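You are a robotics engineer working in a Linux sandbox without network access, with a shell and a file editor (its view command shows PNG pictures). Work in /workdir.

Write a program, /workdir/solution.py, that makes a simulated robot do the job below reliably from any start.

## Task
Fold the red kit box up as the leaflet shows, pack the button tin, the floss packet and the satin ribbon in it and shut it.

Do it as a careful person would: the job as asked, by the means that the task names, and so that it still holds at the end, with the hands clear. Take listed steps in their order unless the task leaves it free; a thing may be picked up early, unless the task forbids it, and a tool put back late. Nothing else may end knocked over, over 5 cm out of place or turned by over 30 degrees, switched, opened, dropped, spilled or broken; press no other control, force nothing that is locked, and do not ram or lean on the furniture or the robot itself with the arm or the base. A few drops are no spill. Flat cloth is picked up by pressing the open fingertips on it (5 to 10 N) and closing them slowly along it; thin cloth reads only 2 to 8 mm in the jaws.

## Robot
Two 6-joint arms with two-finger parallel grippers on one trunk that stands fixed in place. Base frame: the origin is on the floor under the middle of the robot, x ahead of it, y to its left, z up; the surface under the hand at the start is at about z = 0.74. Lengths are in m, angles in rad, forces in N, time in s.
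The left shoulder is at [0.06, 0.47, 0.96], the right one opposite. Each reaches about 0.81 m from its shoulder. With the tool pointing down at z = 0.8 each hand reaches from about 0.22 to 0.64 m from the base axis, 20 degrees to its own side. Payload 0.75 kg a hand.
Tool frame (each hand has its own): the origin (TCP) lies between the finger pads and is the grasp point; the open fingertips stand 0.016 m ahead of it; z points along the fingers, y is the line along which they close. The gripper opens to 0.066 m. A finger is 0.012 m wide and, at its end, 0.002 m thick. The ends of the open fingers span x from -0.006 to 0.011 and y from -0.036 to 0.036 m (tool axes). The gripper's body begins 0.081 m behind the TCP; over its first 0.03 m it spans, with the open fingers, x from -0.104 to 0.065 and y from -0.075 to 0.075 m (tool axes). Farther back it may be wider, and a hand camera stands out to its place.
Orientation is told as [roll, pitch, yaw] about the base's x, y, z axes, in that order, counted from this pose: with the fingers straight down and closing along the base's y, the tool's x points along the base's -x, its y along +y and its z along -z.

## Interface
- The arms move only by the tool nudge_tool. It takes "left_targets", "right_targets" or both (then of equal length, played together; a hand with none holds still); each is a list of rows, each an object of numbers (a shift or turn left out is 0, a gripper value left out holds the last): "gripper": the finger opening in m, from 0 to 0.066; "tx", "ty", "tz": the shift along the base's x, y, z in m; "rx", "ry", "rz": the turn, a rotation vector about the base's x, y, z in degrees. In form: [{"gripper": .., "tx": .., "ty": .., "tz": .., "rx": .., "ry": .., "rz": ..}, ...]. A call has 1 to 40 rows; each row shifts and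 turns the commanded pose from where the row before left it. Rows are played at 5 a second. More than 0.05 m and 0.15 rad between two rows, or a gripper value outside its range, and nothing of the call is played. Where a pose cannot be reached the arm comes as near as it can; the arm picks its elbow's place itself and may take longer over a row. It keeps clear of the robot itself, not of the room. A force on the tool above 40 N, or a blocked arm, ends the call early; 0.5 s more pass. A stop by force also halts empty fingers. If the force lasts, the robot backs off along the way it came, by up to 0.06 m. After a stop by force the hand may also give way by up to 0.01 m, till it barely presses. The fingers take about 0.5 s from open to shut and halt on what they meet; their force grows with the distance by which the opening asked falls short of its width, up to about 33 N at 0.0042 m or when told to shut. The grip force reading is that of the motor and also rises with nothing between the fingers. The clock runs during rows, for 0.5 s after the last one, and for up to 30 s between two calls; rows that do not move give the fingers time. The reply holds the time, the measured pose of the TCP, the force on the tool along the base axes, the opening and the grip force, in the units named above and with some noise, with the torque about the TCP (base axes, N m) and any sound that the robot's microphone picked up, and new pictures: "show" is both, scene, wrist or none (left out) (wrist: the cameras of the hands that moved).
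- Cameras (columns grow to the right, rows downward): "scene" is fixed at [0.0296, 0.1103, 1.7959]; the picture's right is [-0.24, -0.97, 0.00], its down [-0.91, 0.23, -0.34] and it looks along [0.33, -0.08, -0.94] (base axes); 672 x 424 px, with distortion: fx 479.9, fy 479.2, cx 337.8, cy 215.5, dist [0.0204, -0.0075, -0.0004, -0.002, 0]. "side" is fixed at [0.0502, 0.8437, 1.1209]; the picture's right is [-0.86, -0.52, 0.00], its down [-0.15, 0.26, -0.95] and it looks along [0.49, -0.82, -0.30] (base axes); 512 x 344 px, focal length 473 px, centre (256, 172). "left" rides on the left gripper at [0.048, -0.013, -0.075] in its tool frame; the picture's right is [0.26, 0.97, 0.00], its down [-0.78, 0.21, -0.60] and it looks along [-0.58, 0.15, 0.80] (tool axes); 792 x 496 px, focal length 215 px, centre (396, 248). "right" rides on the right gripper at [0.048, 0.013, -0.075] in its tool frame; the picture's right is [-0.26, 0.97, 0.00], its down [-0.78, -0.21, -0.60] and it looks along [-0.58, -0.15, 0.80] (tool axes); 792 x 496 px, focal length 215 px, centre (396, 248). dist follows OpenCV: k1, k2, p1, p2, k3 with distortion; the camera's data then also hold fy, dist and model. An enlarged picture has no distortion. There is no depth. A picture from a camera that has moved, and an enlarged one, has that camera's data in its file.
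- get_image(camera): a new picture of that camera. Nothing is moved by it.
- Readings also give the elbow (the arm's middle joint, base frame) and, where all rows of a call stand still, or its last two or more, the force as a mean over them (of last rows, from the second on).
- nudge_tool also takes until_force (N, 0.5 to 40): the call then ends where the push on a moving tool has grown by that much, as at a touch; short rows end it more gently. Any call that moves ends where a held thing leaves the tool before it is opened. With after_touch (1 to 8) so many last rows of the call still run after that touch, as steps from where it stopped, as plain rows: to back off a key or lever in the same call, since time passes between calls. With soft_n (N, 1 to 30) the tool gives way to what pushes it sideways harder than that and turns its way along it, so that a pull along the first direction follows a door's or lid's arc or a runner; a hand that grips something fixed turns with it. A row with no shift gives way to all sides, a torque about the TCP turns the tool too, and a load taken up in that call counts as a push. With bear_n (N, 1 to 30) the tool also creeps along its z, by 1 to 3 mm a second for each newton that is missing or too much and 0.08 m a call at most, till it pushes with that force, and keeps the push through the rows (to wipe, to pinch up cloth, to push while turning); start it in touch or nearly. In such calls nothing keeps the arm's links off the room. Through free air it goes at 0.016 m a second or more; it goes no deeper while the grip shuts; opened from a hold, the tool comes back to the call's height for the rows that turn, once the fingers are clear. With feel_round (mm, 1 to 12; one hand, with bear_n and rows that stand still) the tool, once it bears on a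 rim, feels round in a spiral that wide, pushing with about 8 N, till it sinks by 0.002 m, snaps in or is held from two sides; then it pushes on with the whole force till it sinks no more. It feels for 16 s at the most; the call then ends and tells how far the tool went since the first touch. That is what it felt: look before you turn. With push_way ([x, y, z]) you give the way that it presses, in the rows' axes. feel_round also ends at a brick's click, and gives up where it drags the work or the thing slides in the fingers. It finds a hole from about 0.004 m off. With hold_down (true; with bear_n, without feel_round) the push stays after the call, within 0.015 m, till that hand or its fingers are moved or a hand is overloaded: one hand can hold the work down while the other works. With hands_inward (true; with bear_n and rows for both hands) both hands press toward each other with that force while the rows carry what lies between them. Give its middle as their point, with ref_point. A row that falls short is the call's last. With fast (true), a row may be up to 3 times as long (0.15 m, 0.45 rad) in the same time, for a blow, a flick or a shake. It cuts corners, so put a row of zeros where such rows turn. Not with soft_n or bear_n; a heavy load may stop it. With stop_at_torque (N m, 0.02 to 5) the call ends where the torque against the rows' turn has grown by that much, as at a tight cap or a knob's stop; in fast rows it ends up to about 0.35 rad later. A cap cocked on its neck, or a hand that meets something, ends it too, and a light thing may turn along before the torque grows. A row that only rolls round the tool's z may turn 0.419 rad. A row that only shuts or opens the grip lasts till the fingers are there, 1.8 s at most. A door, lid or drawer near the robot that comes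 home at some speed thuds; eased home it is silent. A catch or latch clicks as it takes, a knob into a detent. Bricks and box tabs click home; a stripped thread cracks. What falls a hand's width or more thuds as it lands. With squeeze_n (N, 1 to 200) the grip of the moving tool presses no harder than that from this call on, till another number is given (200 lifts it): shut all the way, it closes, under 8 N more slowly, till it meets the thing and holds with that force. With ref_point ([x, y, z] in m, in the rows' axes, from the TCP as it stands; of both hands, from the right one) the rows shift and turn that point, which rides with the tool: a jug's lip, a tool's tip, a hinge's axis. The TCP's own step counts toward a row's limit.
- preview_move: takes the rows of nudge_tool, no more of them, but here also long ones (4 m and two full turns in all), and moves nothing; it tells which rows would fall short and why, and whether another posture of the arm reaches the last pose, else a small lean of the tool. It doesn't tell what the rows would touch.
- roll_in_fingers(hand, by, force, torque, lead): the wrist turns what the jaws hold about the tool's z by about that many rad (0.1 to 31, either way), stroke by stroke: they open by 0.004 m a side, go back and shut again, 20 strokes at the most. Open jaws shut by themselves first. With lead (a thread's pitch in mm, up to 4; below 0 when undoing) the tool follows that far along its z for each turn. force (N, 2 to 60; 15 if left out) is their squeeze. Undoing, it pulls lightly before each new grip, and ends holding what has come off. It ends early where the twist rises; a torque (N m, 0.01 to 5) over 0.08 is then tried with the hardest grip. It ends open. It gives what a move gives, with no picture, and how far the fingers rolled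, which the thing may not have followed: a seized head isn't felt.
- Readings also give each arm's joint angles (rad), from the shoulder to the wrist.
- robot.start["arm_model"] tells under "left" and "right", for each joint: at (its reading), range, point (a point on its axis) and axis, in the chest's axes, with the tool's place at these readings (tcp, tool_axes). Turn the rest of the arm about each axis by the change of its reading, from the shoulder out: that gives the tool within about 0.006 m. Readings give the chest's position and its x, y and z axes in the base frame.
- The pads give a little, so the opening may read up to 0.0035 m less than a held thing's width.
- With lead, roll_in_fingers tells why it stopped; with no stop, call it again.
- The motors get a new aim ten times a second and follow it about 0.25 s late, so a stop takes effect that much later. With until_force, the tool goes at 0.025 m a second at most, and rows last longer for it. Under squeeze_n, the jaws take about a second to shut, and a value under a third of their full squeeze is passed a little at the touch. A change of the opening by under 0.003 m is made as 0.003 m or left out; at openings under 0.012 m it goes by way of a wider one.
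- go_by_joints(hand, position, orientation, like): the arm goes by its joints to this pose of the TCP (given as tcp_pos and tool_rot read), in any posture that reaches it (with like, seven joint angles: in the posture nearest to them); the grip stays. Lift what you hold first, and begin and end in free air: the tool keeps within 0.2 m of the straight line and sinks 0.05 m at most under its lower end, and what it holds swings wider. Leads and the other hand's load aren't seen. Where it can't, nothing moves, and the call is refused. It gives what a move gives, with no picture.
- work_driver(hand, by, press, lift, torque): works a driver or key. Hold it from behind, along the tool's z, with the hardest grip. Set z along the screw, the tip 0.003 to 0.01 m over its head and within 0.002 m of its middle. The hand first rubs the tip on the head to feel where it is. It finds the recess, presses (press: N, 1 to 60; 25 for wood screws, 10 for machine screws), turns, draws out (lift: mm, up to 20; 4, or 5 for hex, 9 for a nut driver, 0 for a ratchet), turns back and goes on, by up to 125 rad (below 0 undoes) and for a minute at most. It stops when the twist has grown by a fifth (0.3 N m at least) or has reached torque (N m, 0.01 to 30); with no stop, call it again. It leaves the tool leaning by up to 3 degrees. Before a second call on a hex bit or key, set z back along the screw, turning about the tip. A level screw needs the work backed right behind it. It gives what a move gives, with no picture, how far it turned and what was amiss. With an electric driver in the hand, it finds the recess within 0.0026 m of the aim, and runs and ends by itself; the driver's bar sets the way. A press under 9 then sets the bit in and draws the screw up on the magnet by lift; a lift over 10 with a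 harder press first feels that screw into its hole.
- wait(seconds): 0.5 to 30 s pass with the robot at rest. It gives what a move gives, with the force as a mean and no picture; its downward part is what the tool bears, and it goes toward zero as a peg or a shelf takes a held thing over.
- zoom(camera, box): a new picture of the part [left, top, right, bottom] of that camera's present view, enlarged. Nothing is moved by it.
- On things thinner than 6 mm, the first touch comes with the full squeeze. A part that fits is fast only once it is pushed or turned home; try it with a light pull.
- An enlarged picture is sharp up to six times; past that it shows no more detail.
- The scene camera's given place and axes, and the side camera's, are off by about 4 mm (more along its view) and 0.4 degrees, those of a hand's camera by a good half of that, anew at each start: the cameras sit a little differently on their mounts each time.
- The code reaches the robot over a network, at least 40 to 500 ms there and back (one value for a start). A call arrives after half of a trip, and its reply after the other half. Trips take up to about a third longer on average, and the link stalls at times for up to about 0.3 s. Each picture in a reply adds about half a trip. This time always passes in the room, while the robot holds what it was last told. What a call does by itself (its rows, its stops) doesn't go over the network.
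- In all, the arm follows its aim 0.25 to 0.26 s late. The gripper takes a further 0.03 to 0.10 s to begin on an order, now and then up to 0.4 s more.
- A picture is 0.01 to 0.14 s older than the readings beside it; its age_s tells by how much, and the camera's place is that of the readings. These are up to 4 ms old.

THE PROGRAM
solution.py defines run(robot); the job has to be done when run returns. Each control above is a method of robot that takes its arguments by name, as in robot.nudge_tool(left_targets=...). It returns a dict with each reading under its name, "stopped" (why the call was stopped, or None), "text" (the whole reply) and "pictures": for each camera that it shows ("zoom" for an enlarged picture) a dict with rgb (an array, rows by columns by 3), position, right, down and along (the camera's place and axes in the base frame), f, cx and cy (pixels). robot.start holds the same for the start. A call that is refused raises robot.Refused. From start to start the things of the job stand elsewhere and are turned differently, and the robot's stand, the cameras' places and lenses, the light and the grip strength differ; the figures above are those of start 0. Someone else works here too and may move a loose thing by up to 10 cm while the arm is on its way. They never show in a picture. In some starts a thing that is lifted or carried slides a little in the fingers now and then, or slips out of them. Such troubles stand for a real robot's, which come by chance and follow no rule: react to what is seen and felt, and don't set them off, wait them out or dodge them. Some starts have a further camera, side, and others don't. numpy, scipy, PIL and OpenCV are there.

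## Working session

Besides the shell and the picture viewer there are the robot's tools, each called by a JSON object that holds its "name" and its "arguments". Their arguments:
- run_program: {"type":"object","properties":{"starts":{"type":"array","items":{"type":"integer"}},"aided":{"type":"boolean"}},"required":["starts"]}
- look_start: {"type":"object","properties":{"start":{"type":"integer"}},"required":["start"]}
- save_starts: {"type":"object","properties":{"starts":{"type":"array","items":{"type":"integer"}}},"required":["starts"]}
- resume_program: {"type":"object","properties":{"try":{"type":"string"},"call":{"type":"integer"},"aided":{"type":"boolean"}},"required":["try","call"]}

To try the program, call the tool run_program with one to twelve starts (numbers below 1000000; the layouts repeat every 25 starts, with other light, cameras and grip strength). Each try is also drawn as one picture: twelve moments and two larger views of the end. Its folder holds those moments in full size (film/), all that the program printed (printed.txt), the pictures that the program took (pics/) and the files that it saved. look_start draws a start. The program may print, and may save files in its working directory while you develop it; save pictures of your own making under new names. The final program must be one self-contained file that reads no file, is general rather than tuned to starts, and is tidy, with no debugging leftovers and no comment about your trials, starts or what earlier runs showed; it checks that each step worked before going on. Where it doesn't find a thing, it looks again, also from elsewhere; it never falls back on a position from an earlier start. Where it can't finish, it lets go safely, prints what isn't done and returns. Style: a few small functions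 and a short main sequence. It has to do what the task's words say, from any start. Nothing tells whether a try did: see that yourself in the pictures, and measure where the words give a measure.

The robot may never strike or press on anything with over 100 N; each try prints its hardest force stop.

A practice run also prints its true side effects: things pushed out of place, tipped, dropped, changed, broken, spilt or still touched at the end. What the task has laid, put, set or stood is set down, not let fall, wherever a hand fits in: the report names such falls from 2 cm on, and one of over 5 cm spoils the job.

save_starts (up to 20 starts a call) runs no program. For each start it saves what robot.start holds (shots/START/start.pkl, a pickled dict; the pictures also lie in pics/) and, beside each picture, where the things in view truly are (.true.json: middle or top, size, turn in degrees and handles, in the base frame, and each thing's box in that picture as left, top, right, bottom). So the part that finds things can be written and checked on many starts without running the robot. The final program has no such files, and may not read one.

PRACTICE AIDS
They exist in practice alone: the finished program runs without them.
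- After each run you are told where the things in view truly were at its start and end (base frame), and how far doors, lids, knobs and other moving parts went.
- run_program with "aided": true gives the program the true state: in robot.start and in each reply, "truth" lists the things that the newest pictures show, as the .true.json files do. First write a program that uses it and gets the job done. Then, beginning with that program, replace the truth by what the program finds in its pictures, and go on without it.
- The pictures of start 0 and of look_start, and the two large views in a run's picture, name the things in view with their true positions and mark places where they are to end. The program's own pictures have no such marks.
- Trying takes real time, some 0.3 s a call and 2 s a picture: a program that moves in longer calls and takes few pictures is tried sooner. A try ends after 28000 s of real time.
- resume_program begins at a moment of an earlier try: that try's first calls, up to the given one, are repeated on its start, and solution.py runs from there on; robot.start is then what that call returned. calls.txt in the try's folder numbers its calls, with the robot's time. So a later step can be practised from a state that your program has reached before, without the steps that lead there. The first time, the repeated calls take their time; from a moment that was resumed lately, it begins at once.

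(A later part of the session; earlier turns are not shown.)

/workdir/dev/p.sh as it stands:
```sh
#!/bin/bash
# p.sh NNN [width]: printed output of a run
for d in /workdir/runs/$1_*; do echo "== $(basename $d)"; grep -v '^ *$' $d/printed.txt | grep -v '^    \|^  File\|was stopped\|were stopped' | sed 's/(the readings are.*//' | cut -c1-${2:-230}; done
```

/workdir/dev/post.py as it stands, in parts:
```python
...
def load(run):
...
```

{"name": "run_program", "arguments": {"starts": [0,6,7], "aided": true}}

```text
start 0: the program ran to its end; ended at 586 s after 245 calls; force stops 0; side effects: none; picture: runs/039_start0/film.png
truly, at the start (base frame, m): red kit box middle [0.405, 0.036, 0.741], turned 175.0 degrees; button tin middle [0.358, 0.318, 0.749], turned 24.0 degrees; red kit box inside top [0.405, 0.035, 0.742], turned 175.0 degrees; floss packet middle [0.544, 0.387, 0.749], turned -134.0 degrees; satin ribbon middle [0.414, -0.467, 0.749], turned -1.0 degrees; red kit box inner wall middle [0.42, 0.202, 0.741], turned to -0.0 degrees (shut 90.0, open 0.0); red kit box wall top middle [0.417, 0.174, 0.741], turned to -0.0 degrees (shut 90.0, open 0.0); red kit box front wall middle [0.415, 0.146, 0.741], turned to -0.0 degrees (shut 90.0, open 0.0); red kit box left front ear middle [0.521, 0.138, 0.741], turned to -0.0 degrees (shut 90.0, open 0.0); red kit box right back ear middle [0.289, -0.064, 0.741], turned to 0.0 degrees (shut 90.0, open 0.0); red kit box back wall middle [0.396, -0.074, 0.741], turned to -0.0 degrees (shut 90.0, open 0.0); red kit box right lid wing middle [0.288, -0.176, 0.741], turned to 0.0 degrees (shut 90.0, open 0.0); red kit box lid middle [0.386, -0.181, 0.741], turned to 0.0 degrees (shut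 90.0, open 0.0); red kit box right front ear middle [0.309, 0.156, 0.741], turned to -0.0 degrees (shut 90.0, open 0.0); red kit box right side middle [0.299, 0.045, 0.741], turned to -0.0 degrees (shut 90.0, open 0.0); red kit box left lid wing middle [0.484, -0.193, 0.741], turned to 0.0 degrees (shut 90.0, open 0.0)
truly, at the end (base frame, m): red kit box middle [0.393, -0.021, 0.741], turned 178.0 degrees; button tin middle [0.358, 0.318, 0.749], turned 24.0 degrees; red kit box inside top [0.393, -0.022, 0.742], turned 178.0 degrees; floss packet middle [0.544, 0.387, 0.749], turned -134.0 degrees; satin ribbon middle [0.414, -0.467, 0.749], turned -1.0 degrees; red kit box left front ear middle [0.448, 0.059, 0.767], turned to 89.6 degrees (shut 90.0, open 0.0); red kit box front wall middle [0.397, 0.064, 0.767], turned to 89.5 degrees (shut 90.0, open 0.0); red kit box inner wall middle [0.396, 0.059, 0.767], turned to 87.0 degrees (shut 90.0, open 0.0); red kit box wall top middle [0.396, 0.062, 0.793], turned to 92.6 degrees (shut 90.0, open 0.0); red kit box right back ear middle [0.302, -0.127, 0.767], turned to -11.3 degrees (shut 90.0, open 0.0); red kit box left side middle [0.474, -0.024, 0.767], turned to 89.5 degrees (shut 90.0, open 0.0); red kit box right front ear middle [0.345, 0.064, 0.767], turned to 89.6 degrees (shut 90.0, open 0.0); red kit box back wall middle [0.388, -0.131, 0.741], turned to -0.0 degrees (shut 90.0, open 0.0); red kit box right lid wing middle [0.286, -0.238, 0.741], turned to 0.1 degrees (shut 90.0, open 0.0); red kit box lid middle [0.384, -0.238, 0.741], turned to 0.0 degrees (shut 90.0, open 0.0); red kit box right side middle [0.312, -0.017, 0.767], turned to 89.5 degrees (shut 90.0, open 0.0)
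truly, parts that move: red kit box inner wall turns from 90 (shut) to 0 (open) degrees: -0 at the start, -0 to 106.6 on the way, 87 at the end; red kit box wall top turns from 90 (shut) to 0 (open) degrees: -0 at the start, -0 to 107 on the way, 92.6 at the end; red kit box front wall turns from 90 (shut) to 0 (open) degrees: -0 at the start, -0 to 90.5 on the way, 89.5 at the end; red kit box left front ear turns from 90 (shut) to 0 (open) degrees: -0 at the start, -7.3 to 132.3 on the way, 89.6 at the end; red kit box right back ear turns from 90 (shut) to 0 (open) degrees: 0 at the start, -26.1 to 0.1 on the way, -11.3 at the end; red kit box back wall turns from 90 (shut) to 0 (open) degrees: -0 at the start, -0.2 to -0 on the way, -0 at the end; red kit box right lid wing turns from 90 (shut) to 0 (open) degrees: 0 at the start, 0 to 0.1 on the way, 0.1 at the end; red kit box lid turns from 90 (shut) to 0 (open) degrees: 0 at the start, 0 to 0.2 on the way, 0 at the end

start 6: the program ran to its end; ended at 628 s after 255 calls; force stops 0; side effects: none; picture: runs/039_start6/film.png
truly, at the start (base frame, m): red kit box middle [0.443, -0.066, 0.741], turned 5.0 degrees; button tin middle [0.654, 0.322, 0.749], turned 73.0 degrees; red kit box inside top [0.443, -0.065, 0.742], turned 5.0 degrees; floss packet middle [0.349, 0.343, 0.749], turned 29.0 degrees; satin ribbon middle [0.47, -0.402, 0.749], turned 156.0 degrees; red kit box lid middle [0.424, 0.151, 0.741], turned to 0.0 degrees (shut 90.0, open 0.0); red kit box left front ear middle [0.346, -0.186, 0.741], turned to -0.0 degrees (shut 90.0, open 0.0); red kit box left lid wing middle [0.326, 0.146, 0.741], turned to 0.0 degrees (shut 90.0, open 0.0); red kit box front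 wall middle [0.452, -0.177, 0.741], turned to -0.0 degrees (shut 90.0, open 0.0); red kit box lid flap middle [0.415, 0.253, 0.741], turned to 0.0 degrees (shut 90.0, open 0.0); red kit box wall top middle [0.454, -0.205, 0.741], turned to -0.0 degrees (shut 90.0, open 0.0); red kit box inner wall middle [0.457, -0.233, 0.741], turned to -0.0 degrees (shut 90.0, open 0.0); red kit box left side middle [0.336, -0.075, 0.741], turned to -0.0 degrees (shut 90.0, open 0.0); red kit box back wall middle [0.433, 0.044, 0.741], turned to -0.0 degrees (shut 90.0, open 0.0); red kit box right lid wing middle [0.522, 0.163, 0.741], turned to 0.0 degrees (shut 90.0, open 0.0); red kit box left back ear middle [0.327, 0.034, 0.741], turned to 0.0 degrees (shut 90.0, open 0.0)
truly, at the end (base frame, m): red kit box middle [0.372, -0.144, 0.741], turned 5.0 degrees; button tin middle [0.654, 0.322, 0.749], turned 73.0 degrees; red kit box inside top [0.372, -0.143, 0.742], turned 5.0 degrees; floss packet middle [0.347, 0.391, 0.749], turned 3.0 degrees; satin ribbon middle [0.47, -0.402, 0.749], turned 156.0 degrees; red kit box right lid wing middle [0.45, 0.085, 0.741], turned to 0.0 degrees (shut 90.0, open 0.0); red kit box lid middle [0.352, 0.073, 0.741], turned to 0.0 degrees (shut 90.0, open 0.0); red kit box left lid wing middle [0.254, 0.067, 0.741], turned to 0.1 degrees (shut 90.0, open 0.0); red kit box back wall middle [0.362, -0.034, 0.741], turned to -0.0 degrees (shut 90.0, open 0.0); red kit box lid flap middle [0.343, 0.175, 0.741], turned to 0.1 degrees (shut 90.0, open 0.0); red kit box left back ear middle [0.309, -0.059, 0.767], turned to 72.7 degrees (shut 90.0, open 0.0); red kit box right back ear middle [0.418, -0.051, 0.767], turned to 75.6 degrees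 (shut 90.0, open 0.0); red kit box left side middle [0.291, -0.152, 0.767], turned to 89.4 degrees (shut 90.0, open 0.0); red kit box right side middle [0.453, -0.137, 0.767], turned to 89.4 degrees (shut 90.0, open 0.0); red kit box inner wall middle [0.379, -0.224, 0.767], turned to 87.9 degrees (shut 90.0, open 0.0); red kit box wall top middle [0.379, -0.226, 0.793], turned to 91.3 degrees (shut 90.0, open 0.0)
truly, parts that move: red kit box lid turns from 90 (shut) to 0 (open) degrees: 0 at the start, 0 to 0.1 on the way, 0 at the end; red kit box left front ear turns from 90 (shut) to 0 (open) degrees: -0 at the start, -25.8 to 133.4 on the way, 89.6 at the end; red kit box left lid wing turns from 90 (shut) to 0 (open) degrees: 0 at the start, 0 to 0.1 on the way, 0.1 at the end; red kit box front wall turns from 90 (shut) to 0 (open) degrees: -0 at the start, -0 to 90.5 on the way, 89.5 at the end; red kit box lid flap turns from 90 (shut) to 0 (open) degrees: 0 at the start, 0 to 0.1 on the way, 0.1 at the end; red kit box wall top turns from 90 (shut) to 0 (open) degrees: -0 at the start, -0.1 to 92.7 on the way, 91.3 at the end; red kit box inner wall turns from 90 (shut) to 0 (open) degrees: -0 at the start, -0 to 125.2 on the way, 87.9 at the end; red kit box left side turns from 90 (shut) to 0 (open) degrees: -0 at the start, -0 to 148.3 on the way, 89.4 at the end

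start 7: the program ran to its end; ended at 661 s after 236 calls; force stops 0; side effects: kit box is still touched; kit box inner is still touched; picture: runs/039_start7/film.png
truly, at the start (base frame, m): red kit box middle [0.459, 0.079, 0.741], turned -176.0 degrees; button tin middle [0.623, 0.314, 0.749], turned -178.0 degrees; red kit box inside top [0.459, 0.078, 0.742], turned -176.0 degrees; floss packet middle [0.489, 0.352, 0.749], turned -9.0 degrees; satin ribbon middle [0.565, -0.452, 0.749], turned 145.0 degrees; red kit box right back ear middle [0.361, -0.038, 0.741], turned to 0.0 degrees (shut 90.0, open 0.0); red kit box right lid wing middle [0.378, -0.149, 0.741], turned to 0.0 degrees (shut 90.0, open 0.0); red kit box right front ear middle [0.344, 0.182, 0.741], turned to -0.0 degrees (shut 90.0, open 0.0); red kit box back wall middle [0.467, -0.031, 0.741], turned to -0.0 degrees (shut 90.0, open 0.0); red kit box lid middle [0.475, -0.138, 0.741], turned to 0.0 degrees (shut 90.0, open 0.0); red kit box wall top middle [0.448, 0.218, 0.741], turned to -0.0 degrees (shut 90.0, open 0.0); red kit box front wall middle [0.45, 0.19, 0.741], turned to -0.0 degrees (shut 90.0, open 0.0); red kit box inner wall middle [0.446, 0.246, 0.741], turned to -0.0 degrees (shut 90.0, open 0.0); red kit box right side middle [0.352, 0.071, 0.741], turned to -0.0 degrees (shut 90.0, open 0.0); red kit box lid flap middle [0.483, -0.24, 0.741], turned to 0.0 degrees (shut 90.0, open 0.0); red kit box left lid wing middle [0.573, -0.134, 0.741], turned to 0.0 degrees (shut 90.0, open 0.0)
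truly, at the end (base frame, m): red kit box middle [0.393, -0.009, 0.741], turned -180.0 degrees; button tin middle [0.623, 0.314, 0.749], turned -178.0 degrees; red kit box inside top [0.393, -0.01, 0.742], turned -180.0 degrees; floss packet middle [0.489, 0.352, 0.749], turned -9.0 degrees; satin ribbon middle [0.565, -0.452, 0.749], turned 145.0 degrees; red kit box left front ear middle [0.445, 0.073, 0.767], turned to 89.5 degrees (shut 90.0, open 0.0); red kit box back wall middle [0.393, -0.12, 0.741], turned to 0.0 degrees (shut 90.0, open 0.0); red kit box wall top middle [0.392, 0.075, 0.793], turned to 81.7 degrees (shut 90.0, open 0.0); red kit box inner wall middle [0.393, 0.053, 0.777], turned to 51.8 degrees (shut 90.0, open 0.0); red kit box front wall middle [0.392, 0.076, 0.767], turned to 87.5 degrees (shut 90.0, open 0.0); red kit box left side middle [0.474, -0.009, 0.767], turned to 89.2 degrees (shut 90.0, open 0.0); red kit box right back ear middle [0.307, -0.119, 0.767], turned to -10.4 degrees (shut 90.0, open 0.0); red kit box left back ear middle [0.475, -0.119, 0.767], turned to -0.8 degrees (shut 90.0, open 0.0); red kit box right front ear middle [0.341, 0.073, 0.767], turned to 89.5 degrees (shut 90.0, open 0.0); red kit box right side middle [0.312, -0.01, 0.767], turned to 89.7 degrees (shut 90.0, open 0.0); red kit box lid middle [0.394, -0.227, 0.741], turned to -0.0 degrees (shut 90.0, open 0.0)
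truly, parts that move: red kit box right back ear turns from 90 (shut) to 0 (open) degrees: 0 at the start, -24.3 to 0 on the way, -10.4 at the end; red kit box right lid wing turns from 90 (shut) to 0 (open) degrees: 0 at the start, 0 to 0.1 on the way, 0.1 at the end; red kit box right front ear turns from 90 (shut) to 0 (open) degrees: -0 at the start, -24.4 to 131.6 on the way, 89.5 at the end; red kit box back wall turns from 90 (shut) to 0 (open) degrees: -0 at the start, -0.2 to -0 on the way, 0 at the end; red kit box lid turns from 90 (shut) to 0 (open) degrees: 0 at the start, 0 to 0.2 on the way, -0 at the end; red kit box wall top turns from 90 (shut) to 0 (open) degrees: -0 at the start, -0 to 108.9 on the way, 81.7 at the end; red kit box front wall turns from 90 (shut) to 0 (open) degrees: -0 at the start, -0 to 90.4 on the way, 87.5 at the end; red kit box inner wall turns from 90 (shut) to 0 (open) degrees: -0 at the start, -0.1 to 74.1 on the way, 51.8 at the end
```

```bash
cd /workdir; dev/p.sh 039 150 | sed 's/TRUE //' | awk '{print}' | cut -c1-140
```

```text
== 039_start0
cal (401.0,38.4,-4.6) 
  #26 (405.0,35.9,-4.9)  
== cal #26 t=62
  #33 (454.2,0.3,-1.6)  
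== slide1 #33 t=79
  #37 (454.2,0.4,-1.7)  
  #43 (456.2,1.2,-2.1) ns=10 
  #50 (456.2,1.2,-2.1) ns=88 nfe=-11 nbe=-11 
== near #50 t=118
  #58 (379.7,45.9,-1.3) ns=88 nfe=-11 nbe=-11 
== slide2 #58 t=138
  #62 (380.0,46.7,-1.2) ns=87 nfe=-11 nbe=-11 
  #68 (380.0,46.8,-0.8) fs=8 ns=87 nfe=-11 nbe=-11 
  #75 (380.0,47.0,-0.7) fs=84 ns=87 nfe=-11 nbe=-11 
== far #75 t=180
  #85 (381.2,48.0,-0.7) fs=84 ffe=75 ns=87 nfe=-11 nbe=-11 
  #92 (381.1,48.0,-0.7) fs=84 ffe=75 ns=87 nfe=73 nbe=-11 
== ears #92 t=244
  #100 (388.4,-27.0,-1.0) fs=84 ffe=75 ns=87 nfe=73 nbe=-11 
== slide3 #100 t=264
  #104 (388.3,-26.2,-1.0) fs=79 ffe=75 ns=85 nfe=73 nbe=-11 
  #110 (388.3,-26.0,-1.0) fs=79 ffe=75 ns=85 nfe=73 nbe=-11 
  #116 (388.3,-25.9,-1.1) rim=10 inner=13 fs=79 ffe=75 ns=85 nfe=73 nbe=-11 
  #123 (388.3,-25.2,-1.1) rim=62 inner=75 fs=79 ffe=75 ns=85 nfe=74 nbe=-11 
== hem #123 t=321
  #132 (388.6,-24.2,-1.0) front=22 rim=62 inner=75 fs=77 ffe=78 ns=79 nfe=78 nbe=-11 
  #139 (388.9,-23.9,-1.2) front=45 rim=56 inner=68 fs=76 ffe=78 ns=78 nfe=78 nbe=-11 
  #148 (388.3,-22.9,-1.0) front=42 rim=56 inner=68 fs=84 ffe=80 ns=88 nfe=85 nbe=-11 
  #154 (388.3,-22.2,-1.1) front=90 rim=102 inner=161 fs=90 ffe=90 ns=90 nfe=90 nbe=-11 
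  #157 (388.3,-22.2,-1.1) front=90 rim=99 inner=162 fs=90 ffe=90 ns=90 nfe=90 nbe=-11 
  #161 (388.3,-22.2,-1.2) front=51 rim=63 inner=98 fs=84 ffe=83 ns=88 nfe=86 nbe=-11 
  #170 (388.3,-21.9,-1.1) front=50 rim=63 inner=98 fs=84 ffe=83 ns=88 nfe=86 nbe=-11 
  #176 (387.9,-21.2,-1.4) front=90 rim=99 inner=162 fs=90 ffe=90 ns=90 nfe=90 nbe=-11 
  #179 (388.2,-21.2,-1.5) front=90 rim=93 inner=164 fs=90 ffe=90 ns=90 nfe=90 nbe=-11 
  #183 (387.3,-21.2,-1.5) front=52 rim=63 inner=102 fs=84 ffe=83 ns=88 nfe=86 nbe=-11 
  #192 (387.3,-20.9,-1.7) front=51 rim=63 inner=102 fs=84 ffe=83 ns=88 nfe=86 nbe=-11 
  #198 (387.3,-20.7,-1.9) front=89 rim=96 inner=164 fs=90 ffe=90 ns=90 nfe=90 nbe=-11 
  #201 (387.3,-20.2,-1.8) front=90 rim=87 inner=166 fs=89 ffe=90 ns=90 nfe=90 nbe=-11 
  #205 (387.3,-20.2,-1.8) front=52 rim=63 inner=108 fs=84 ffe=83 ns=88 nfe=86 nbe=-11 
  #214 (388.3,-17.2,-1.7) front=51 rim=63 inner=108 fs=84 ffe=83 ns=88 nfe=86 nbe=-11 
  #220 (388.3,-16.9,-1.8) front=89 rim=90 inner=166 fs=89 ffe=90 ns=89 nfe=90 nbe=-11 
  #223 (389.3,-17.0,-2.2) front=90 rim=74 inner=180 fs=89 ffe=90 ns=89 nfe=90 nbe=-11 
  #228 !! None click, click
  #231 (389.3,-17.2,-2.1) front=90 rim=92 inner=180 fs=89 ffe=90 ns=89 nfe=90 nbe=-11 
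  #236 (389.3,-17.8,-2.2) front=90 rim=93 inner=180 fs=90 ffe=90 ns=90 nfe=90 nbe=-11 
  #241 (389.3,-17.8,-2.1) front=90 rim=93 inner=180 fs=90 ffe=90 ns=90 nfe=90 nbe=-11 
Traceback (most recent call last):
<run_path>.Trouble: the front wall doesn't lock
== 039_start6
cal (444.9,-68.0,4.5) 
  #26 (442.9,-66.1,4.9)  
== cal #26 t=61
  #33 (449.3,2.7,-0.5)  
== slide1 #33 t=79
  #37 (449.5,2.7,-0.5)  
  #43 (450.5,2.7,-0.4) ns=9 
  #50 (450.5,2.5,-0.4) ns=88 nfe=-11 nbe=-11 
== near #50 t=118
  #58 (379.9,-47.9,1.0) ns=88 nfe=-11 nbe=-11 
== slide2 #58 t=138
  #62 (380.1,-47.9,0.9) ns=87 nfe=-11 nbe=-11 
  #68 (380.1,-47.9,0.7) fs=8 ns=87 nfe=-11 nbe=-11 
  #75 (380.2,-48.0,0.3) fs=84 ns=87 nfe=-11 nbe=-11 
== far #75 t=179
  #85 (380.5,-48.7,0.4) fs=84 ffe=76 ns=87 nfe=-11 nbe=-11 
  #92 (380.3,-48.4,0.3) fs=84 ffe=76 ns=87 nfe=73 nbe=-11 
== ears #92 t=243
  #100 (389.8,27.1,0.9) fs=84 ffe=76 ns=87 nfe=73 nbe=-11 
== slide3 #100 t=263
  #104 (389.6,26.9,0.8) fs=80 ffe=76 ns=84 nfe=73 nbe=-11 
  #110 (390.6,26.1,0.9) inner=7 fs=80 ffe=76 ns=84 nfe=73 nbe=-11 
  #117 (389.0,27.1,3.2) rim=2 inner=74 fs=80 ffe=76 ns=84 nfe=73 nbe=-11 
== hem #117 t=307
  #126 (388.6,27.9,3.0) front=20 rim=2 inner=74 fs=78 ffe=78 ns=79 nfe=78 nbe=-11 
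  #133 (388.6,27.6,3.0) front=46 rim=2 inner=73 fs=77 ffe=78 ns=78 nfe=79 nbe=-11 
  #142 (388.0,27.4,3.2) front=43 rim=2 inner=73 fs=84 ffe=82 ns=88 nfe=85 nbe=-11 
  #148 (387.6,27.2,3.2) front=90 rim=30 inner=154 fs=87 ffe=90 ns=87 nfe=90 nbe=-11 
  #151 (387.7,27.4,3.5) front=90 rim=54 inner=180 fs=88 ffe=90 ns=88 nfe=90 nbe=-11 
  #157 !! None click, click
  #159 (388.6,28.9,3.6) front=90 rim=93 inner=180 fs=89 ffe=90 ns=89 nfe=90 nbe=-11 
  #164 (389.6,28.4,3.2) front=90 rim=93 inner=180 fs=90 ffe=90 ns=90 nfe=90 nbe=-11 
  #169 (389.6,28.2,3.1) front=90 rim=93 inner=180 fs=90 ffe=90 ns=90 nfe=90 nbe=-11 
  #176 (389.6,28.9,2.9) front=90 rim=91 inner=179 fs=90 ffe=90 ns=90 nfe=90 nbe=-11 
== lock #176 t=430
  #179 (389.6,28.9,3.0) front=90 rim=91 inner=179 fs=90 ffe=90 ns=90 nfe=90 nbe=-11 
  #188 (389.3,28.8,3.0) front=90 rim=91 inner=179 fs=89 ffe=90 fbe=76 ns=90 nfe=90 nbe=-11 
  #195 (389.3,28.8,3.0) front=90 rim=91 inner=179 fs=89 ffe=90 fbe=76 ns=89 nfe=90 nbe=73 
== bears #195 t=500
  #203 (396.5,-124.2,1.0) front=90 rim=91 inner=179 fs=89 ffe=90 fbe=76 ns=89 nfe=90 nbe=73 
== slide4 #203 t=520
  #207 (396.6,-124.2,1.1) front=90 rim=91 inner=179 fs=89 ffe=90 fbe=76 ns=89 nfe=90 nbe=73 
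  #213 (396.6,-124.2,1.1) front=90 rim=91 inner=179 fs=89 ffe=90 fbe=76 ns=89 nfe=90 nbe=73 
  #219 (396.6,-124.2,1.1) front=90 rim=91 inner=179 fs=89 ffe=90 fbe=76 ns=89 nfe=90 nbe=73 
  #225 (396.6,-124.2,1.1) front=90 rim=91 inner=179 fs=89 ffe=90 fbe=76 ns=89 nfe=90 nbe=73 
  #231 (396.6,-124.2,1.1) front=90 rim=91 inner=179 fs=89 ffe=90 fbe=76 ns=89 nfe=90 nbe=73 
  #237 (396.6,-124.2,1.1) front=90 rim=91 inner=179 fs=89 ffe=90 fbe=76 ns=89 nfe=90 nbe=73 
  #243 (389.3,-131.3,2.3) front=90 rim=91 inner=179 fs=89 ffe=90 fbe=76 ns=89 nfe=90 nbe=73 
  #249 (380.2,-139.6,3.6) front=90 rim=91 inner=179 fs=89 ffe=90 fbe=76 ns=89 nfe=90 nbe=73 
  #255 (373.5,-145.6,4.9) front=90 rim=91 inner=179 fs=89 ffe=90 fbe=76 ns=89 nfe=90 nbe=73 
Traceback (most recent call last):
<run_path>.Trouble: the far wing doesn't come up
== 039_start7
cal (456.9,75.0,3.1) 
  #26 (458.9,79.4,4.4)  
== cal #26 t=71
  #33 (450.3,1.7,0.3)  
== slide1 #33 t=91
  #37 (450.4,1.7,0.4)  
  #43 (450.1,1.5,0.2) ns=5 
  #49 (449.4,1.3,0.0) ns=28 
  #56 (449.4,1.4,-0.0) ns=88 nfe=-10 nbe=-10 
== near #56 t=151
  #64 (381.2,46.6,-0.5) ns=88 nfe=-10 nbe=-10 
== slide2 #64 t=174
  #68 (381.4,47.1,-0.4) ns=87 nfe=-10 nbe=-10 
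  #74 (381.4,47.4,-0.3) fs=9 ns=87 nfe=-10 nbe=-10 
  #81 (382.4,47.4,-0.1) fs=84 ns=87 nfe=-10 nbe=-10 
== far #81 t=222
  #91 (382.6,47.8,-0.1) fs=84 ffe=73 ns=87 nfe=-10 nbe=-10 
  #98 (382.5,47.8,-0.1) fs=84 ffe=73 ns=87 nfe=74 nbe=-10 
== ears #98 t=292
  #106 (387.8,-23.5,-0.8) fs=84 ffe=73 ns=87 nfe=74 nbe=-10 
== slide3 #106 t=314
  #110 (387.9,-23.4,-0.7) fs=81 ffe=73 ns=84 nfe=74 nbe=-10 
  #116 (387.9,-23.4,-0.6) fs=81 ffe=73 ns=84 nfe=74 nbe=-10 
  #122 (387.9,-23.4,-0.6) inner=2 fs=81 ffe=73 ns=84 nfe=74 nbe=-10 
  #128 (387.8,-23.4,-0.7) rim=11 inner=14 fs=81 ffe=73 ns=84 nfe=74 nbe=-10 
  #135 (387.8,-23.3,-0.9) rim=63 inner=75 fs=81 ffe=74 ns=84 nfe=74 nbe=-10 
== hem #135 t=395
  #144 (387.9,-21.3,-0.8) front=22 rim=64 inner=75 fs=77 ffe=78 ns=78 nfe=78 nbe=-10 
  #151 (388.0,-20.6,-0.9) front=46 rim=56 inner=66 fs=76 ffe=78 ns=78 nfe=78 nbe=-10 
  #160 (388.0,-18.3,-0.7) front=44 rim=56 inner=66 fs=84 ffe=81 ns=87 nfe=85 nbe=-10 
  #166 (388.1,-17.6,-0.8) front=90 rim=101 inner=161 fs=90 ffe=90 ns=90 nfe=90 nbe=-10 
  #169 (388.1,-17.6,-0.9) front=90 rim=100 inner=162 fs=90 ffe=90 ns=90 nfe=90 nbe=-10 
  #173 (388.0,-17.6,-0.9) front=51 rim=64 inner=99 fs=84 ffe=83 ns=88 nfe=86 nbe=-10 
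  #182 (388.1,-16.3,-0.6) front=50 rim=64 inner=99 fs=84 ffe=83 ns=88 nfe=86 nbe=-10 
  #188 (388.0,-15.6,-0.6) front=89 rim=98 inner=164 fs=90 ffe=90 ns=90 nfe=90 nbe=-10 
  #191 (388.1,-15.6,-0.7) front=90 rim=93 inner=165 fs=89 ffe=90 ns=90 nfe=90 nbe=-10 
  #195 (388.0,-15.6,-0.8) front=51 rim=64 inner=105 fs=84 ffe=83 ns=88 nfe=86 nbe=-10 
  #204 (388.1,-14.6,-0.6) front=50 rim=64 inner=105 fs=84 ffe=83 ns=88 nfe=86 nbe=-10 
  #210 (388.1,-14.4,-0.8) front=89 rim=98 inner=164 fs=90 ffe=90 ns=90 nfe=90 nbe=-10 
  #213 (388.1,-14.4,-0.9) front=90 rim=91 inner=165 fs=89 ffe=90 ns=90 nfe=90 nbe=-10 
  #217 (388.0,-14.3,-0.9) front=51 rim=64 inner=107 fs=84 ffe=83 ns=88 nfe=86 nbe=-10 
  #226 (389.1,-12.6,-0.9) front=51 rim=64 inner=107 fs=84 ffe=83 ns=88 nfe=86 nbe=-10 
  #232 (389.1,-12.4,-1.0) front=89 rim=98 inner=164 fs=90 ffe=90 ns=90 nfe=90 nbe=-10 
  #235 (389.1,-12.4,-1.0) front=90 rim=91 inner=165 fs=89 ffe=90 ns=90 nfe=90 nbe=-10 
Traceback (most recent call last):
<run_path>.Trouble: the front wall doesn't lock
```

```bash
cd /workdir; python3 dev/post.py 039_start6 203 240; python3 dev/post.py 039_start6 59 68;  python3 dev/post.py 039_start7 106 128
```

```text
204 r 14 tips [ -25.3 -189.7   56.2] F [-0.5  5.2  6.4] w=0.0 
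205 r 7 tips [ -25.3 -189.7   56.2] F [-1.8  5.4  6.3] w=0.0 
208 l 15 tips [   4.2 -196.5   70.1] F [ 1.7 -4.8 -5.8] w=0.0 
209 l 18 tips [  -8.5 -198.5   55.9] F [ 3.6 -5.1  3.1] w=0.0 
210 l 5 tips [ -10.2 -198.1   55.8] F [ 4.1 -3.9 -1.2] w=0.0 
211 l 19 tips [  24.1 -204.4   75. ] F [-7.2 -4.5  1.7] w=0.0 
214 l 8 tips [  -0.8 -219.6   66.1] [  54.3 -184.8   80.6] F [1.6 0.8 2.5] w=66.0 
215 l 18 tips [ -34.8 -222.2   33.5] [  24.9 -192.5   37.4] F [ 3.3  2.6 -0.1] w=66.0 
216 l 5 tips [ -34.9 -222.7   34. ] [  24.9 -193.1   37.6] F [-1.2 -0.3 -2.5] w=66.0 
217 l 19 tips [  17.8 -237.    55.5] [  79.2 -211.5   61.8] F [-8.  -4.8  2. ] w=66.0 
220 l 8 tips [  19.2 -235.    53.5] [  80.4 -209.    59.8] F [1.5 1.4 3.1] w=66.0 
221 l 17 tips [ -18.9 -231.2   25.5] [  44.1 -208.9   23.3] F [ 2.3  1.1 -0.2] w=66.0 
222 l 5 tips [ -19.8 -230.6   25.7] [  43.1 -208.4   23.4] F [ 1.5  1.3 -3. ] w=66.0 
223 l 19 tips [  30.6 -244.5   48.6] [  94.8 -226.2   48.9] F [-7.9 -4.3  1.2] w=66.0 
226 l 8 tips [  35.5 -245.7   45.5] [  99.8 -227.5   46.2] F [1.1 0.2 2.6] w=66.0 
227 l 17 tips [  -7.1 -234.7   18.5] [  57.2 -217.4   12.3] F [ 4.6  2.6 -0.1] w=66.0 
228 l 5 tips [  -6.3 -235.3   19. ] [  58.  -218.4   12.5] F [ 5.4  3.6 -4. ] w=66.0 
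229 l 19 tips [  43.2 -249.1   41. ] [ 108.7 -236.2   37. ] F [-9.  -4.7  1.9] w=66.0 
232 l 8 tips [  46.4 -247.9   37.5] [ 111.8 -234.7   33.9] F [2.1 1.2 3. ] w=66.0 
233 l 17 tips [   1.6 -239.5   12.7] [  66.3 -226.1    3. ] F [ 4.4  2.2 -1.5] w=66.0 
234 l 5 tips [   2.6 -238.5   14.6] [  67.4 -225.5    5.1] F [ 6.4  4.3 -5.3] w=66.0 
235 l 19 tips [  53.1 -253.4   37.7] [ 118.9 -244.5   30.8] F [-9.7 -5.5  2.7] w=66.0 
238 l 8 tips [  55.6 -251.8   35.8] [ 121.4 -242.3   29.3] F [2.1 1.3 2.3] w=66.0 
239 l 17 tips [  18.1 -246.3   12.8] [  83.4 -236.9    2. ] F [8.7 2.8 2.3] w=66.0 
240 l 5 tips [  11.7 -241.9   13.2] [  76.8 -231.7    1.9] F [ 3.4  1.7 -2.5] w=66.0 
59 l 14 tips [ -0.1 -40.   15.7] F [-4.1 -4.2  3.1] w=0.0 
60 l 7 tips [  0.2 -38.7   0.6] F [-10.4  -7.8  27.1] w=0.0 
63 r 15 tips [157.7  12.8  12.4] [92.3 12.7 26.1] F [-0.8  1.1  2.8] w=66.0 
64 r 18 tips [133.4  13.9  -0.1] [68.1 14.2 13.7] F [18.7 -4.   4.4] w=66.0 
65 r 5 tips [133.8  13.9   1.5] [68.4 14.4 15.2] F [ 9.9  1.5 -1.9] w=66.0 
66 r 19 tips [154.8  12.   16. ] [89.4 12.4 29.9] F [-13.7   8.8   2.9] w=66.0 
107 r 15 tips [-2.2 90.3 16.7] F [-4.2 -7.7  3.7] w=0.0 
108 r 7 tips [-1.5 92.8  0.4] F [-3.4 -9.8 26. ] w=0.0 
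111 l 20 tips [  0.3 214.6  12.5] [  0.8 153.3  37.1] F [ 0.8 -1.   2.1] w=65.3 
112 l 17 tips [  1.8 191.8   0. ] [  2.  129.8  24.8] F [-2.9 14.5  9.7] w=66.0 
113 l 5 tips [  1.4 191.7   0.1] [  1.4 129.7  24.9] F [-0.2 13.1  2.8] w=66.0 
114 l 19 tips [ -0.2 211.6  15.6] [ -0.2 150.3  40.3] F [ 0.2 -0.9  3.3] w=65.3 
117 l 8 tips [  0.4 214.8  11.9] [  0.5 153.4  36.5] F [-0.1 -0.2  3. ] w=65.3 
118 l 17 tips [  0.8 191.5   0.4] [  0.6 129.4  25.2] F [-5.4 17.5 12.1] w=66.0 
119 l 5 tips [  0.7 191.3  -0. ] [  0.5 129.3  24.7] F [-2.3 13.7  6. ] w=66.0 
120 l 19 tips [ -0.8 211.5  14.5] [ -1.4 150.2  39.2] F [ 0.7 -1.1  4.4] w=65.3 
123 l 8 tips [ -1.1 214.2  11.8] [ -1.2 152.9  36.5] F [-0.9  0.2  3.5] w=65.3 
124 l 17 tips [  0.2 191.1  -0.3] [  0.3 129.1  24.6] F [-6.2 15.6 11. ] w=66.0 
125 l 5 tips [  0.1 191.1  -0.2] [  0.1 129.   24.5] F [-0.3 12.2  4.2] w=66.0 
126 l 19 tips [  0.1 212.1  15. ] [ -0.6 150.8  39.6] F [ 0.7 -0.3  3.3] w=65.3 
```

View /workdir/runs/039_start6/film.png

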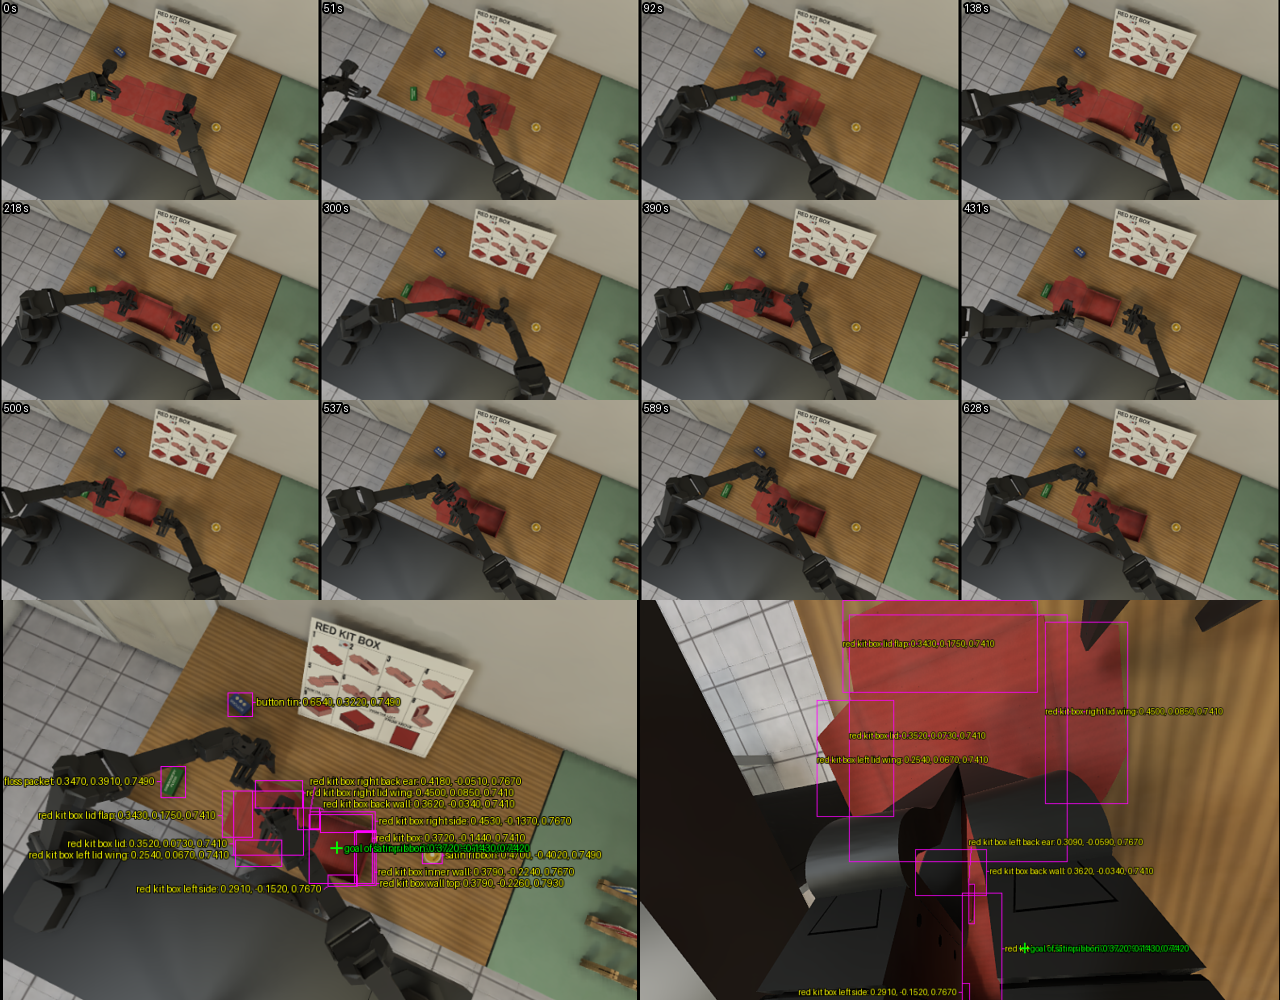

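```bash
cd /workdir; python3 - <<'E'
import pickle
s,l,c=pickle.load(open('runs/039_start6/dev.pkl','rb'))
for n,name,kw,r in c:
    if n in (204,205,209): print(n,[k for k in r if not k.startswith(('left','right','truth'))], r['text'][:900],'\n')
import collections
C=collections.Counter()
import re
for run in ('039_start0','039_start6','039_start7'):
  s,l,c=pickle.load(open(f'runs/{run}/dev.pkl','rb'))
  for n,name,kw,r in c:
    for k in r: C[k]+=1
print(C)
E
```

```text
204 ['stopped', 'text', 'clock', 'chest position', 'chest axes'] clock: 524.0
left_tcp_pos: [0.3973, 0.0847, 0.8256]
left_tool_rot: [-0.276, 0.162, 0.745]
left_wrist_force: [1.8, 4.9, -6.9]
left_wrist_torque: [-0.7, 0.05, 0.05]
left_gripper_width: 0.0
left_grip_force: 17.0
left_joint angles: [0.787, 0.557, 0.0, 1.609, 0.257, 0.719, 1.382]
left_elbow: [0.2082, 0.322, 1.1831]
right_tcp_pos: [0.3658, 0.0573, 0.8118]
right_tool_rot: [-0.009, 0.386, -1.604]
right_wrist_force: [-0.4, -5.2, 6.4]
right_wrist_torque: [0.66, -0.12, -0.19]
right_gripper_width: 0.0
right_grip_force: 16.6
right_joint angles: [0.977, 0.866, 0.0, 1.089, 0.274, 0.88, 2.436]
right_elbow: [0.209, -0.249, 1.1089]
right hand out of reach, approached as far as the arm can: row 12 (row 12: the arm would meet the other arm; short by 0.018 m and 0.0 rad)
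right joints allow a turn about the tool's z of: [0.524, -2.618]
chest position: [0.0001, -0.0001, 0.9602]
chest axes: [[1.0, 0.0, 0.0], [0 

205 ['stopped', 'text', 'clock', 'chest position', 'chest axes'] clock: 524.8
left_tcp_pos: [0.3973, 0.0847, 0.8256]
left_tool_rot: [-0.276, 0.162, 0.745]
left_wrist_force: [2.3, 4.8, -6.4]
left_wrist_torque: [-0.66, 0.05, 0.08]
left_gripper_width: 0.0
left_grip_force: 18.0
left_joint angles: [0.787, 0.557, 0.0, 1.609, 0.257, 0.719, 1.382]
left_elbow: [0.2082, 0.322, 1.1831]
right_tcp_pos: [0.3658, 0.0573, 0.8117]
right_tool_rot: [-0.009, 0.386, -1.604]
right_wrist_force: [-1.7, -5.4, 6.3]
right_wrist_torque: [0.65, -0.11, -0.16]
right_gripper_width: 0.0
right_grip_force: 17.4
right_joint angles: [0.977, 0.866, 0.0, 1.089, 0.274, 0.88, 2.436]
right_elbow: [0.209, -0.249, 1.1089]
right hand out of reach, approached as far as the arm can: row 1 (row 1: the arm would meet the other arm; short by 0.015 m and 0.0 rad)
right joints allow a turn about the tool's z of: [0.524, -2.618]
chest position: [0.0001, -0.0001, 0.9602]
chest axes: [[1.0, 0.0, 0.0], [0. 

209 ['stopped', 'text', 'clock', 'chest position', 'chest axes'] clock: 530.5
left_tcp_pos: [0.3846, 0.0861, 0.8124]
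left_tool_rot: [-0.173, 0.3, 0.935]
left_wrist_force: [3.5, 5.2, 3.1]
left_mean force: [3.96, 5.39, 3.47]
left_wrist_torque: [-0.37, 0.32, -0.05]
left_gripper_width: 0.0
left_grip_force: 16.9
left_joint angles: [0.761, 0.588, 0.0, 1.611, 0.398, 0.766, 1.457]
left_elbow: [0.216, 0.3209, 1.177]
right_tcp_pos: [0.3484, 0.0606, 0.7988]
right_tool_rot: [-0.021, 0.363, -1.571]
right_wrist_force: [-2.5, -2.6, -0.7]
right_mean force: [-3.09, -1.94, -0.56]
right_wrist_torque: [0.41, -0.35, -0.13]
right_gripper_width: 0.0
right_grip_force: 17.1
right_joint angles: [1.004, 0.883, 0.0, 1.094, 0.272, 0.883, 2.426]
right_elbow: [0.2051, -0.242, 1.1039]
left joints allow a turn about the tool's z of: [1.92, -1.571]
chest position: [0.0001, -0.0001, 0.9602]
chest axes: [[1.0, 0.0, 0.0], [0.0, 1.0, 0.0], [0.0, 0.0, 1.0]] 

Counter({'stopped': 736, 'text': 736, 'truth': 736, 'clock': 490, 'left_tcp_pos': 490, 'left_tool_rot': 490, 'left_wrist_force': 490, 'left_wrist_torque': 490, 'left_gripper_width': 490, 'left_grip_force': 490, 'left_joint angles': 490, 'left_elbow': 490, 'right_tcp_pos': 490, 'right_tool_rot': 490, 'right_wrist_force': 490, 'right_wrist_torque': 490, 'right_gripper_width': 490, 'right_grip_force': 490, 'right_joint angles': 490, 'right_elbow': 490, 'chest position': 490, 'chest axes': 490, "left joints allow a turn about the tool's z of": 312, 'taken': 246, "right joints allow a turn about the tool's z of": 178, 'left_mean force': 98, 'right_mean force': 98, 'heard': 2, 'right hand out of reach, approached as far as the arm can': 2, 'left hand out of reach, approached as far as the arm can': 1})
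```

```bash
cd /workdir; python3 dev/post.py 039_start0 148 158;python3 dev/post.py 039_start0 215 236; python3 dev/post.py 039_start6 143 172
```

```text
149 l 27 tips [  1.6 164.1  16.1] [  2.1 109.4  54.4] F [-0.3 -0.2  3.6] w=66.0 
150 l 11 tips [ 1.7 94.4 40. ] [ 1.9 39.5 78.1] F [-6.1  6.2  2.2] w=66.0 
151 l 7 tips [45.5 91.4 39.5] [45.8 36.5 77.6] F [-8.1  5.7  1.8] w=66.0 
152 l 25 tips [48.1 85.7 27.8] [48.2 70.9 27.2] F [-6.4  7.9  5.2] w=14.0 
155 l 16 tips [48.2 84.9 28.2] [48.3 70.7 27.5] F [-8.2  9.8  6.2] w=13.5 
158 l 2 tips [ 48.5 110.3  28.3] [49.  43.5 25.6] F [ 5.5 -6.8 -0.4] w=66.0 
215 l 24 tips [  0.4 161.4  26.1] [  0.5 106.7  64.4] F [-0.1 -0.   3.8] w=66.0 
216 l 11 tips [ 1.6 96.3 40.2] [ 1.5 41.7 78.6] F [-6.7  5.9  1.6] w=66.0 
217 l 7 tips [45.8 92.  41.3] [46.2 37.  79.2] F [-6.6  5.   2.2] w=66.0 
218 l 26 tips [45.4 86.9 22.2] [45.4 72.3 21.3] F [-9.1  8.4  1.3] w=13.8 
221 l 16 tips [46.4 85.1 22.3] [46.4 78.6 21.9] F [-3.3  2.5  5. ] w=5.7 
224 r 7 tips [ -4.1 -62.2  21.4] F [ 5.8  4.9 -4.6] w=0.0 
225 r 6 tips [  -1.  -123.9   72.6] F [ 4.8  5.2 -3.3] w=0.0 
226 r 34 tips [ -55.7 -137.5   87.2] F [ 3.3  7.  -3.8] w=0.0 
227 r 19 tips [-55.7  81.5  58.7] F [0.4 1.6 2.5] w=0.0 
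228 r 3 tips [-55.5  79.1  52. ] F [ 3.9 11.6 30.9] w=0.0 
229 l 2 tips [45.8 88.  20.5] [45.9 75.6 19.7] F [ 0.3 -1.   0.3] w=11.7 
232 l 2 tips [45.6 84.9 20.3] [45.7 78.5 19.9] F [-3.4  4.  -0.3] w=5.7 
233 r 3 tips [-55.7  79.2  51.5] F [-1.1 -3.6 18.1] w=0.0 
234 l 2 tips [45.4 87.5 21.6] [45.5 75.1 20.8] F [-0.3 -0.2  1.1] w=11.7 
143 r 26 tips [ -0.8 108.1  54.3] [ -1.  163.   16.3] F [-0.1 -0.9  3.8] w=66.0 
144 r 11 tips [ 0.2 41.1 78.6] [ 0.5 96.  40.6] F [-6.3  6.7  2.2] w=66.0 
145 r 7 tips [45.1 36.5 79.6] [45.2 91.5 41.7] F [-8.5  5.9  1.7] w=66.0 
146 r 25 tips [46.9 67.1 34.1] [46.9 85.6 34.9] F [-8.9  9.5 10.9] w=17.7 
149 r 16 tips [48.3 79.2 30.9] [48.2 85.5 31.3] F [-7.1  8.   9.8] w=5.5 
152 l 7 tips [  3.1 -62.9  21.1] F [ 5.3  4.5 -4.8] w=0.0 
153 l 6 tips [   3.  -118.    73.3] F [ 5.7  5.5 -3.9] w=0.0 
154 l 34 tips [ -55.1 -137.    89.3] F [ 3.9  6.1 -2.7] w=0.0 
155 l 18 tips [-55.3  83.3  59. ] F [1.9 2.5 2.8] w=0.0 
156 l 3 tips [-54.7  82.   55.7] F [ 2.1  6.  31.7] w=0.0 
157 r 2 tips [47.4 75.2 24.3] [47.3 87.5 25.1] F [-6.2  7.2  1.5] w=11.5 
160 r 2 tips [45.8 80.1 23.9] [45.7 86.6 24.4] F [ 3.9 -1.8  3.8] w=5.7 
161 l 3 tips [-56.2  81.7  52.4] F [-2.  -5.  18.5] w=0.0 
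162 r 2 tips [45.8 77.1 23.8] [45.6 89.7 24.6] F [-8.9  9.9  1.1] w=11.8 
165 r 2 tips [45.  79.5 22.8] [45.  86.3 23.2] F [-5.1  7.   2. ] w=6.0 
166 l 3 tips [-56.3  81.6  53.1] F [ 4.3  5.2 31.7] w=0.0 
167 r 2 tips [45.1 76.6 22.6] [45.  89.1 23.4] F [-5.   6.2  1.2] w=11.8 
170 r 2 tips [45.1 79.1 22.8] [45.1 85.9 23.2] F [-5.6  6.6  0.9] w=6.0 
171 r 2 tips [45.2 67.2 22. ] [45.  97.9 24. ] F [-5.4  7.   1.3] w=30.0 
172 l 7 tips [-57.9  84.2  74.1] F [-0.2 -1.4 -4.5] w=0.0 
```

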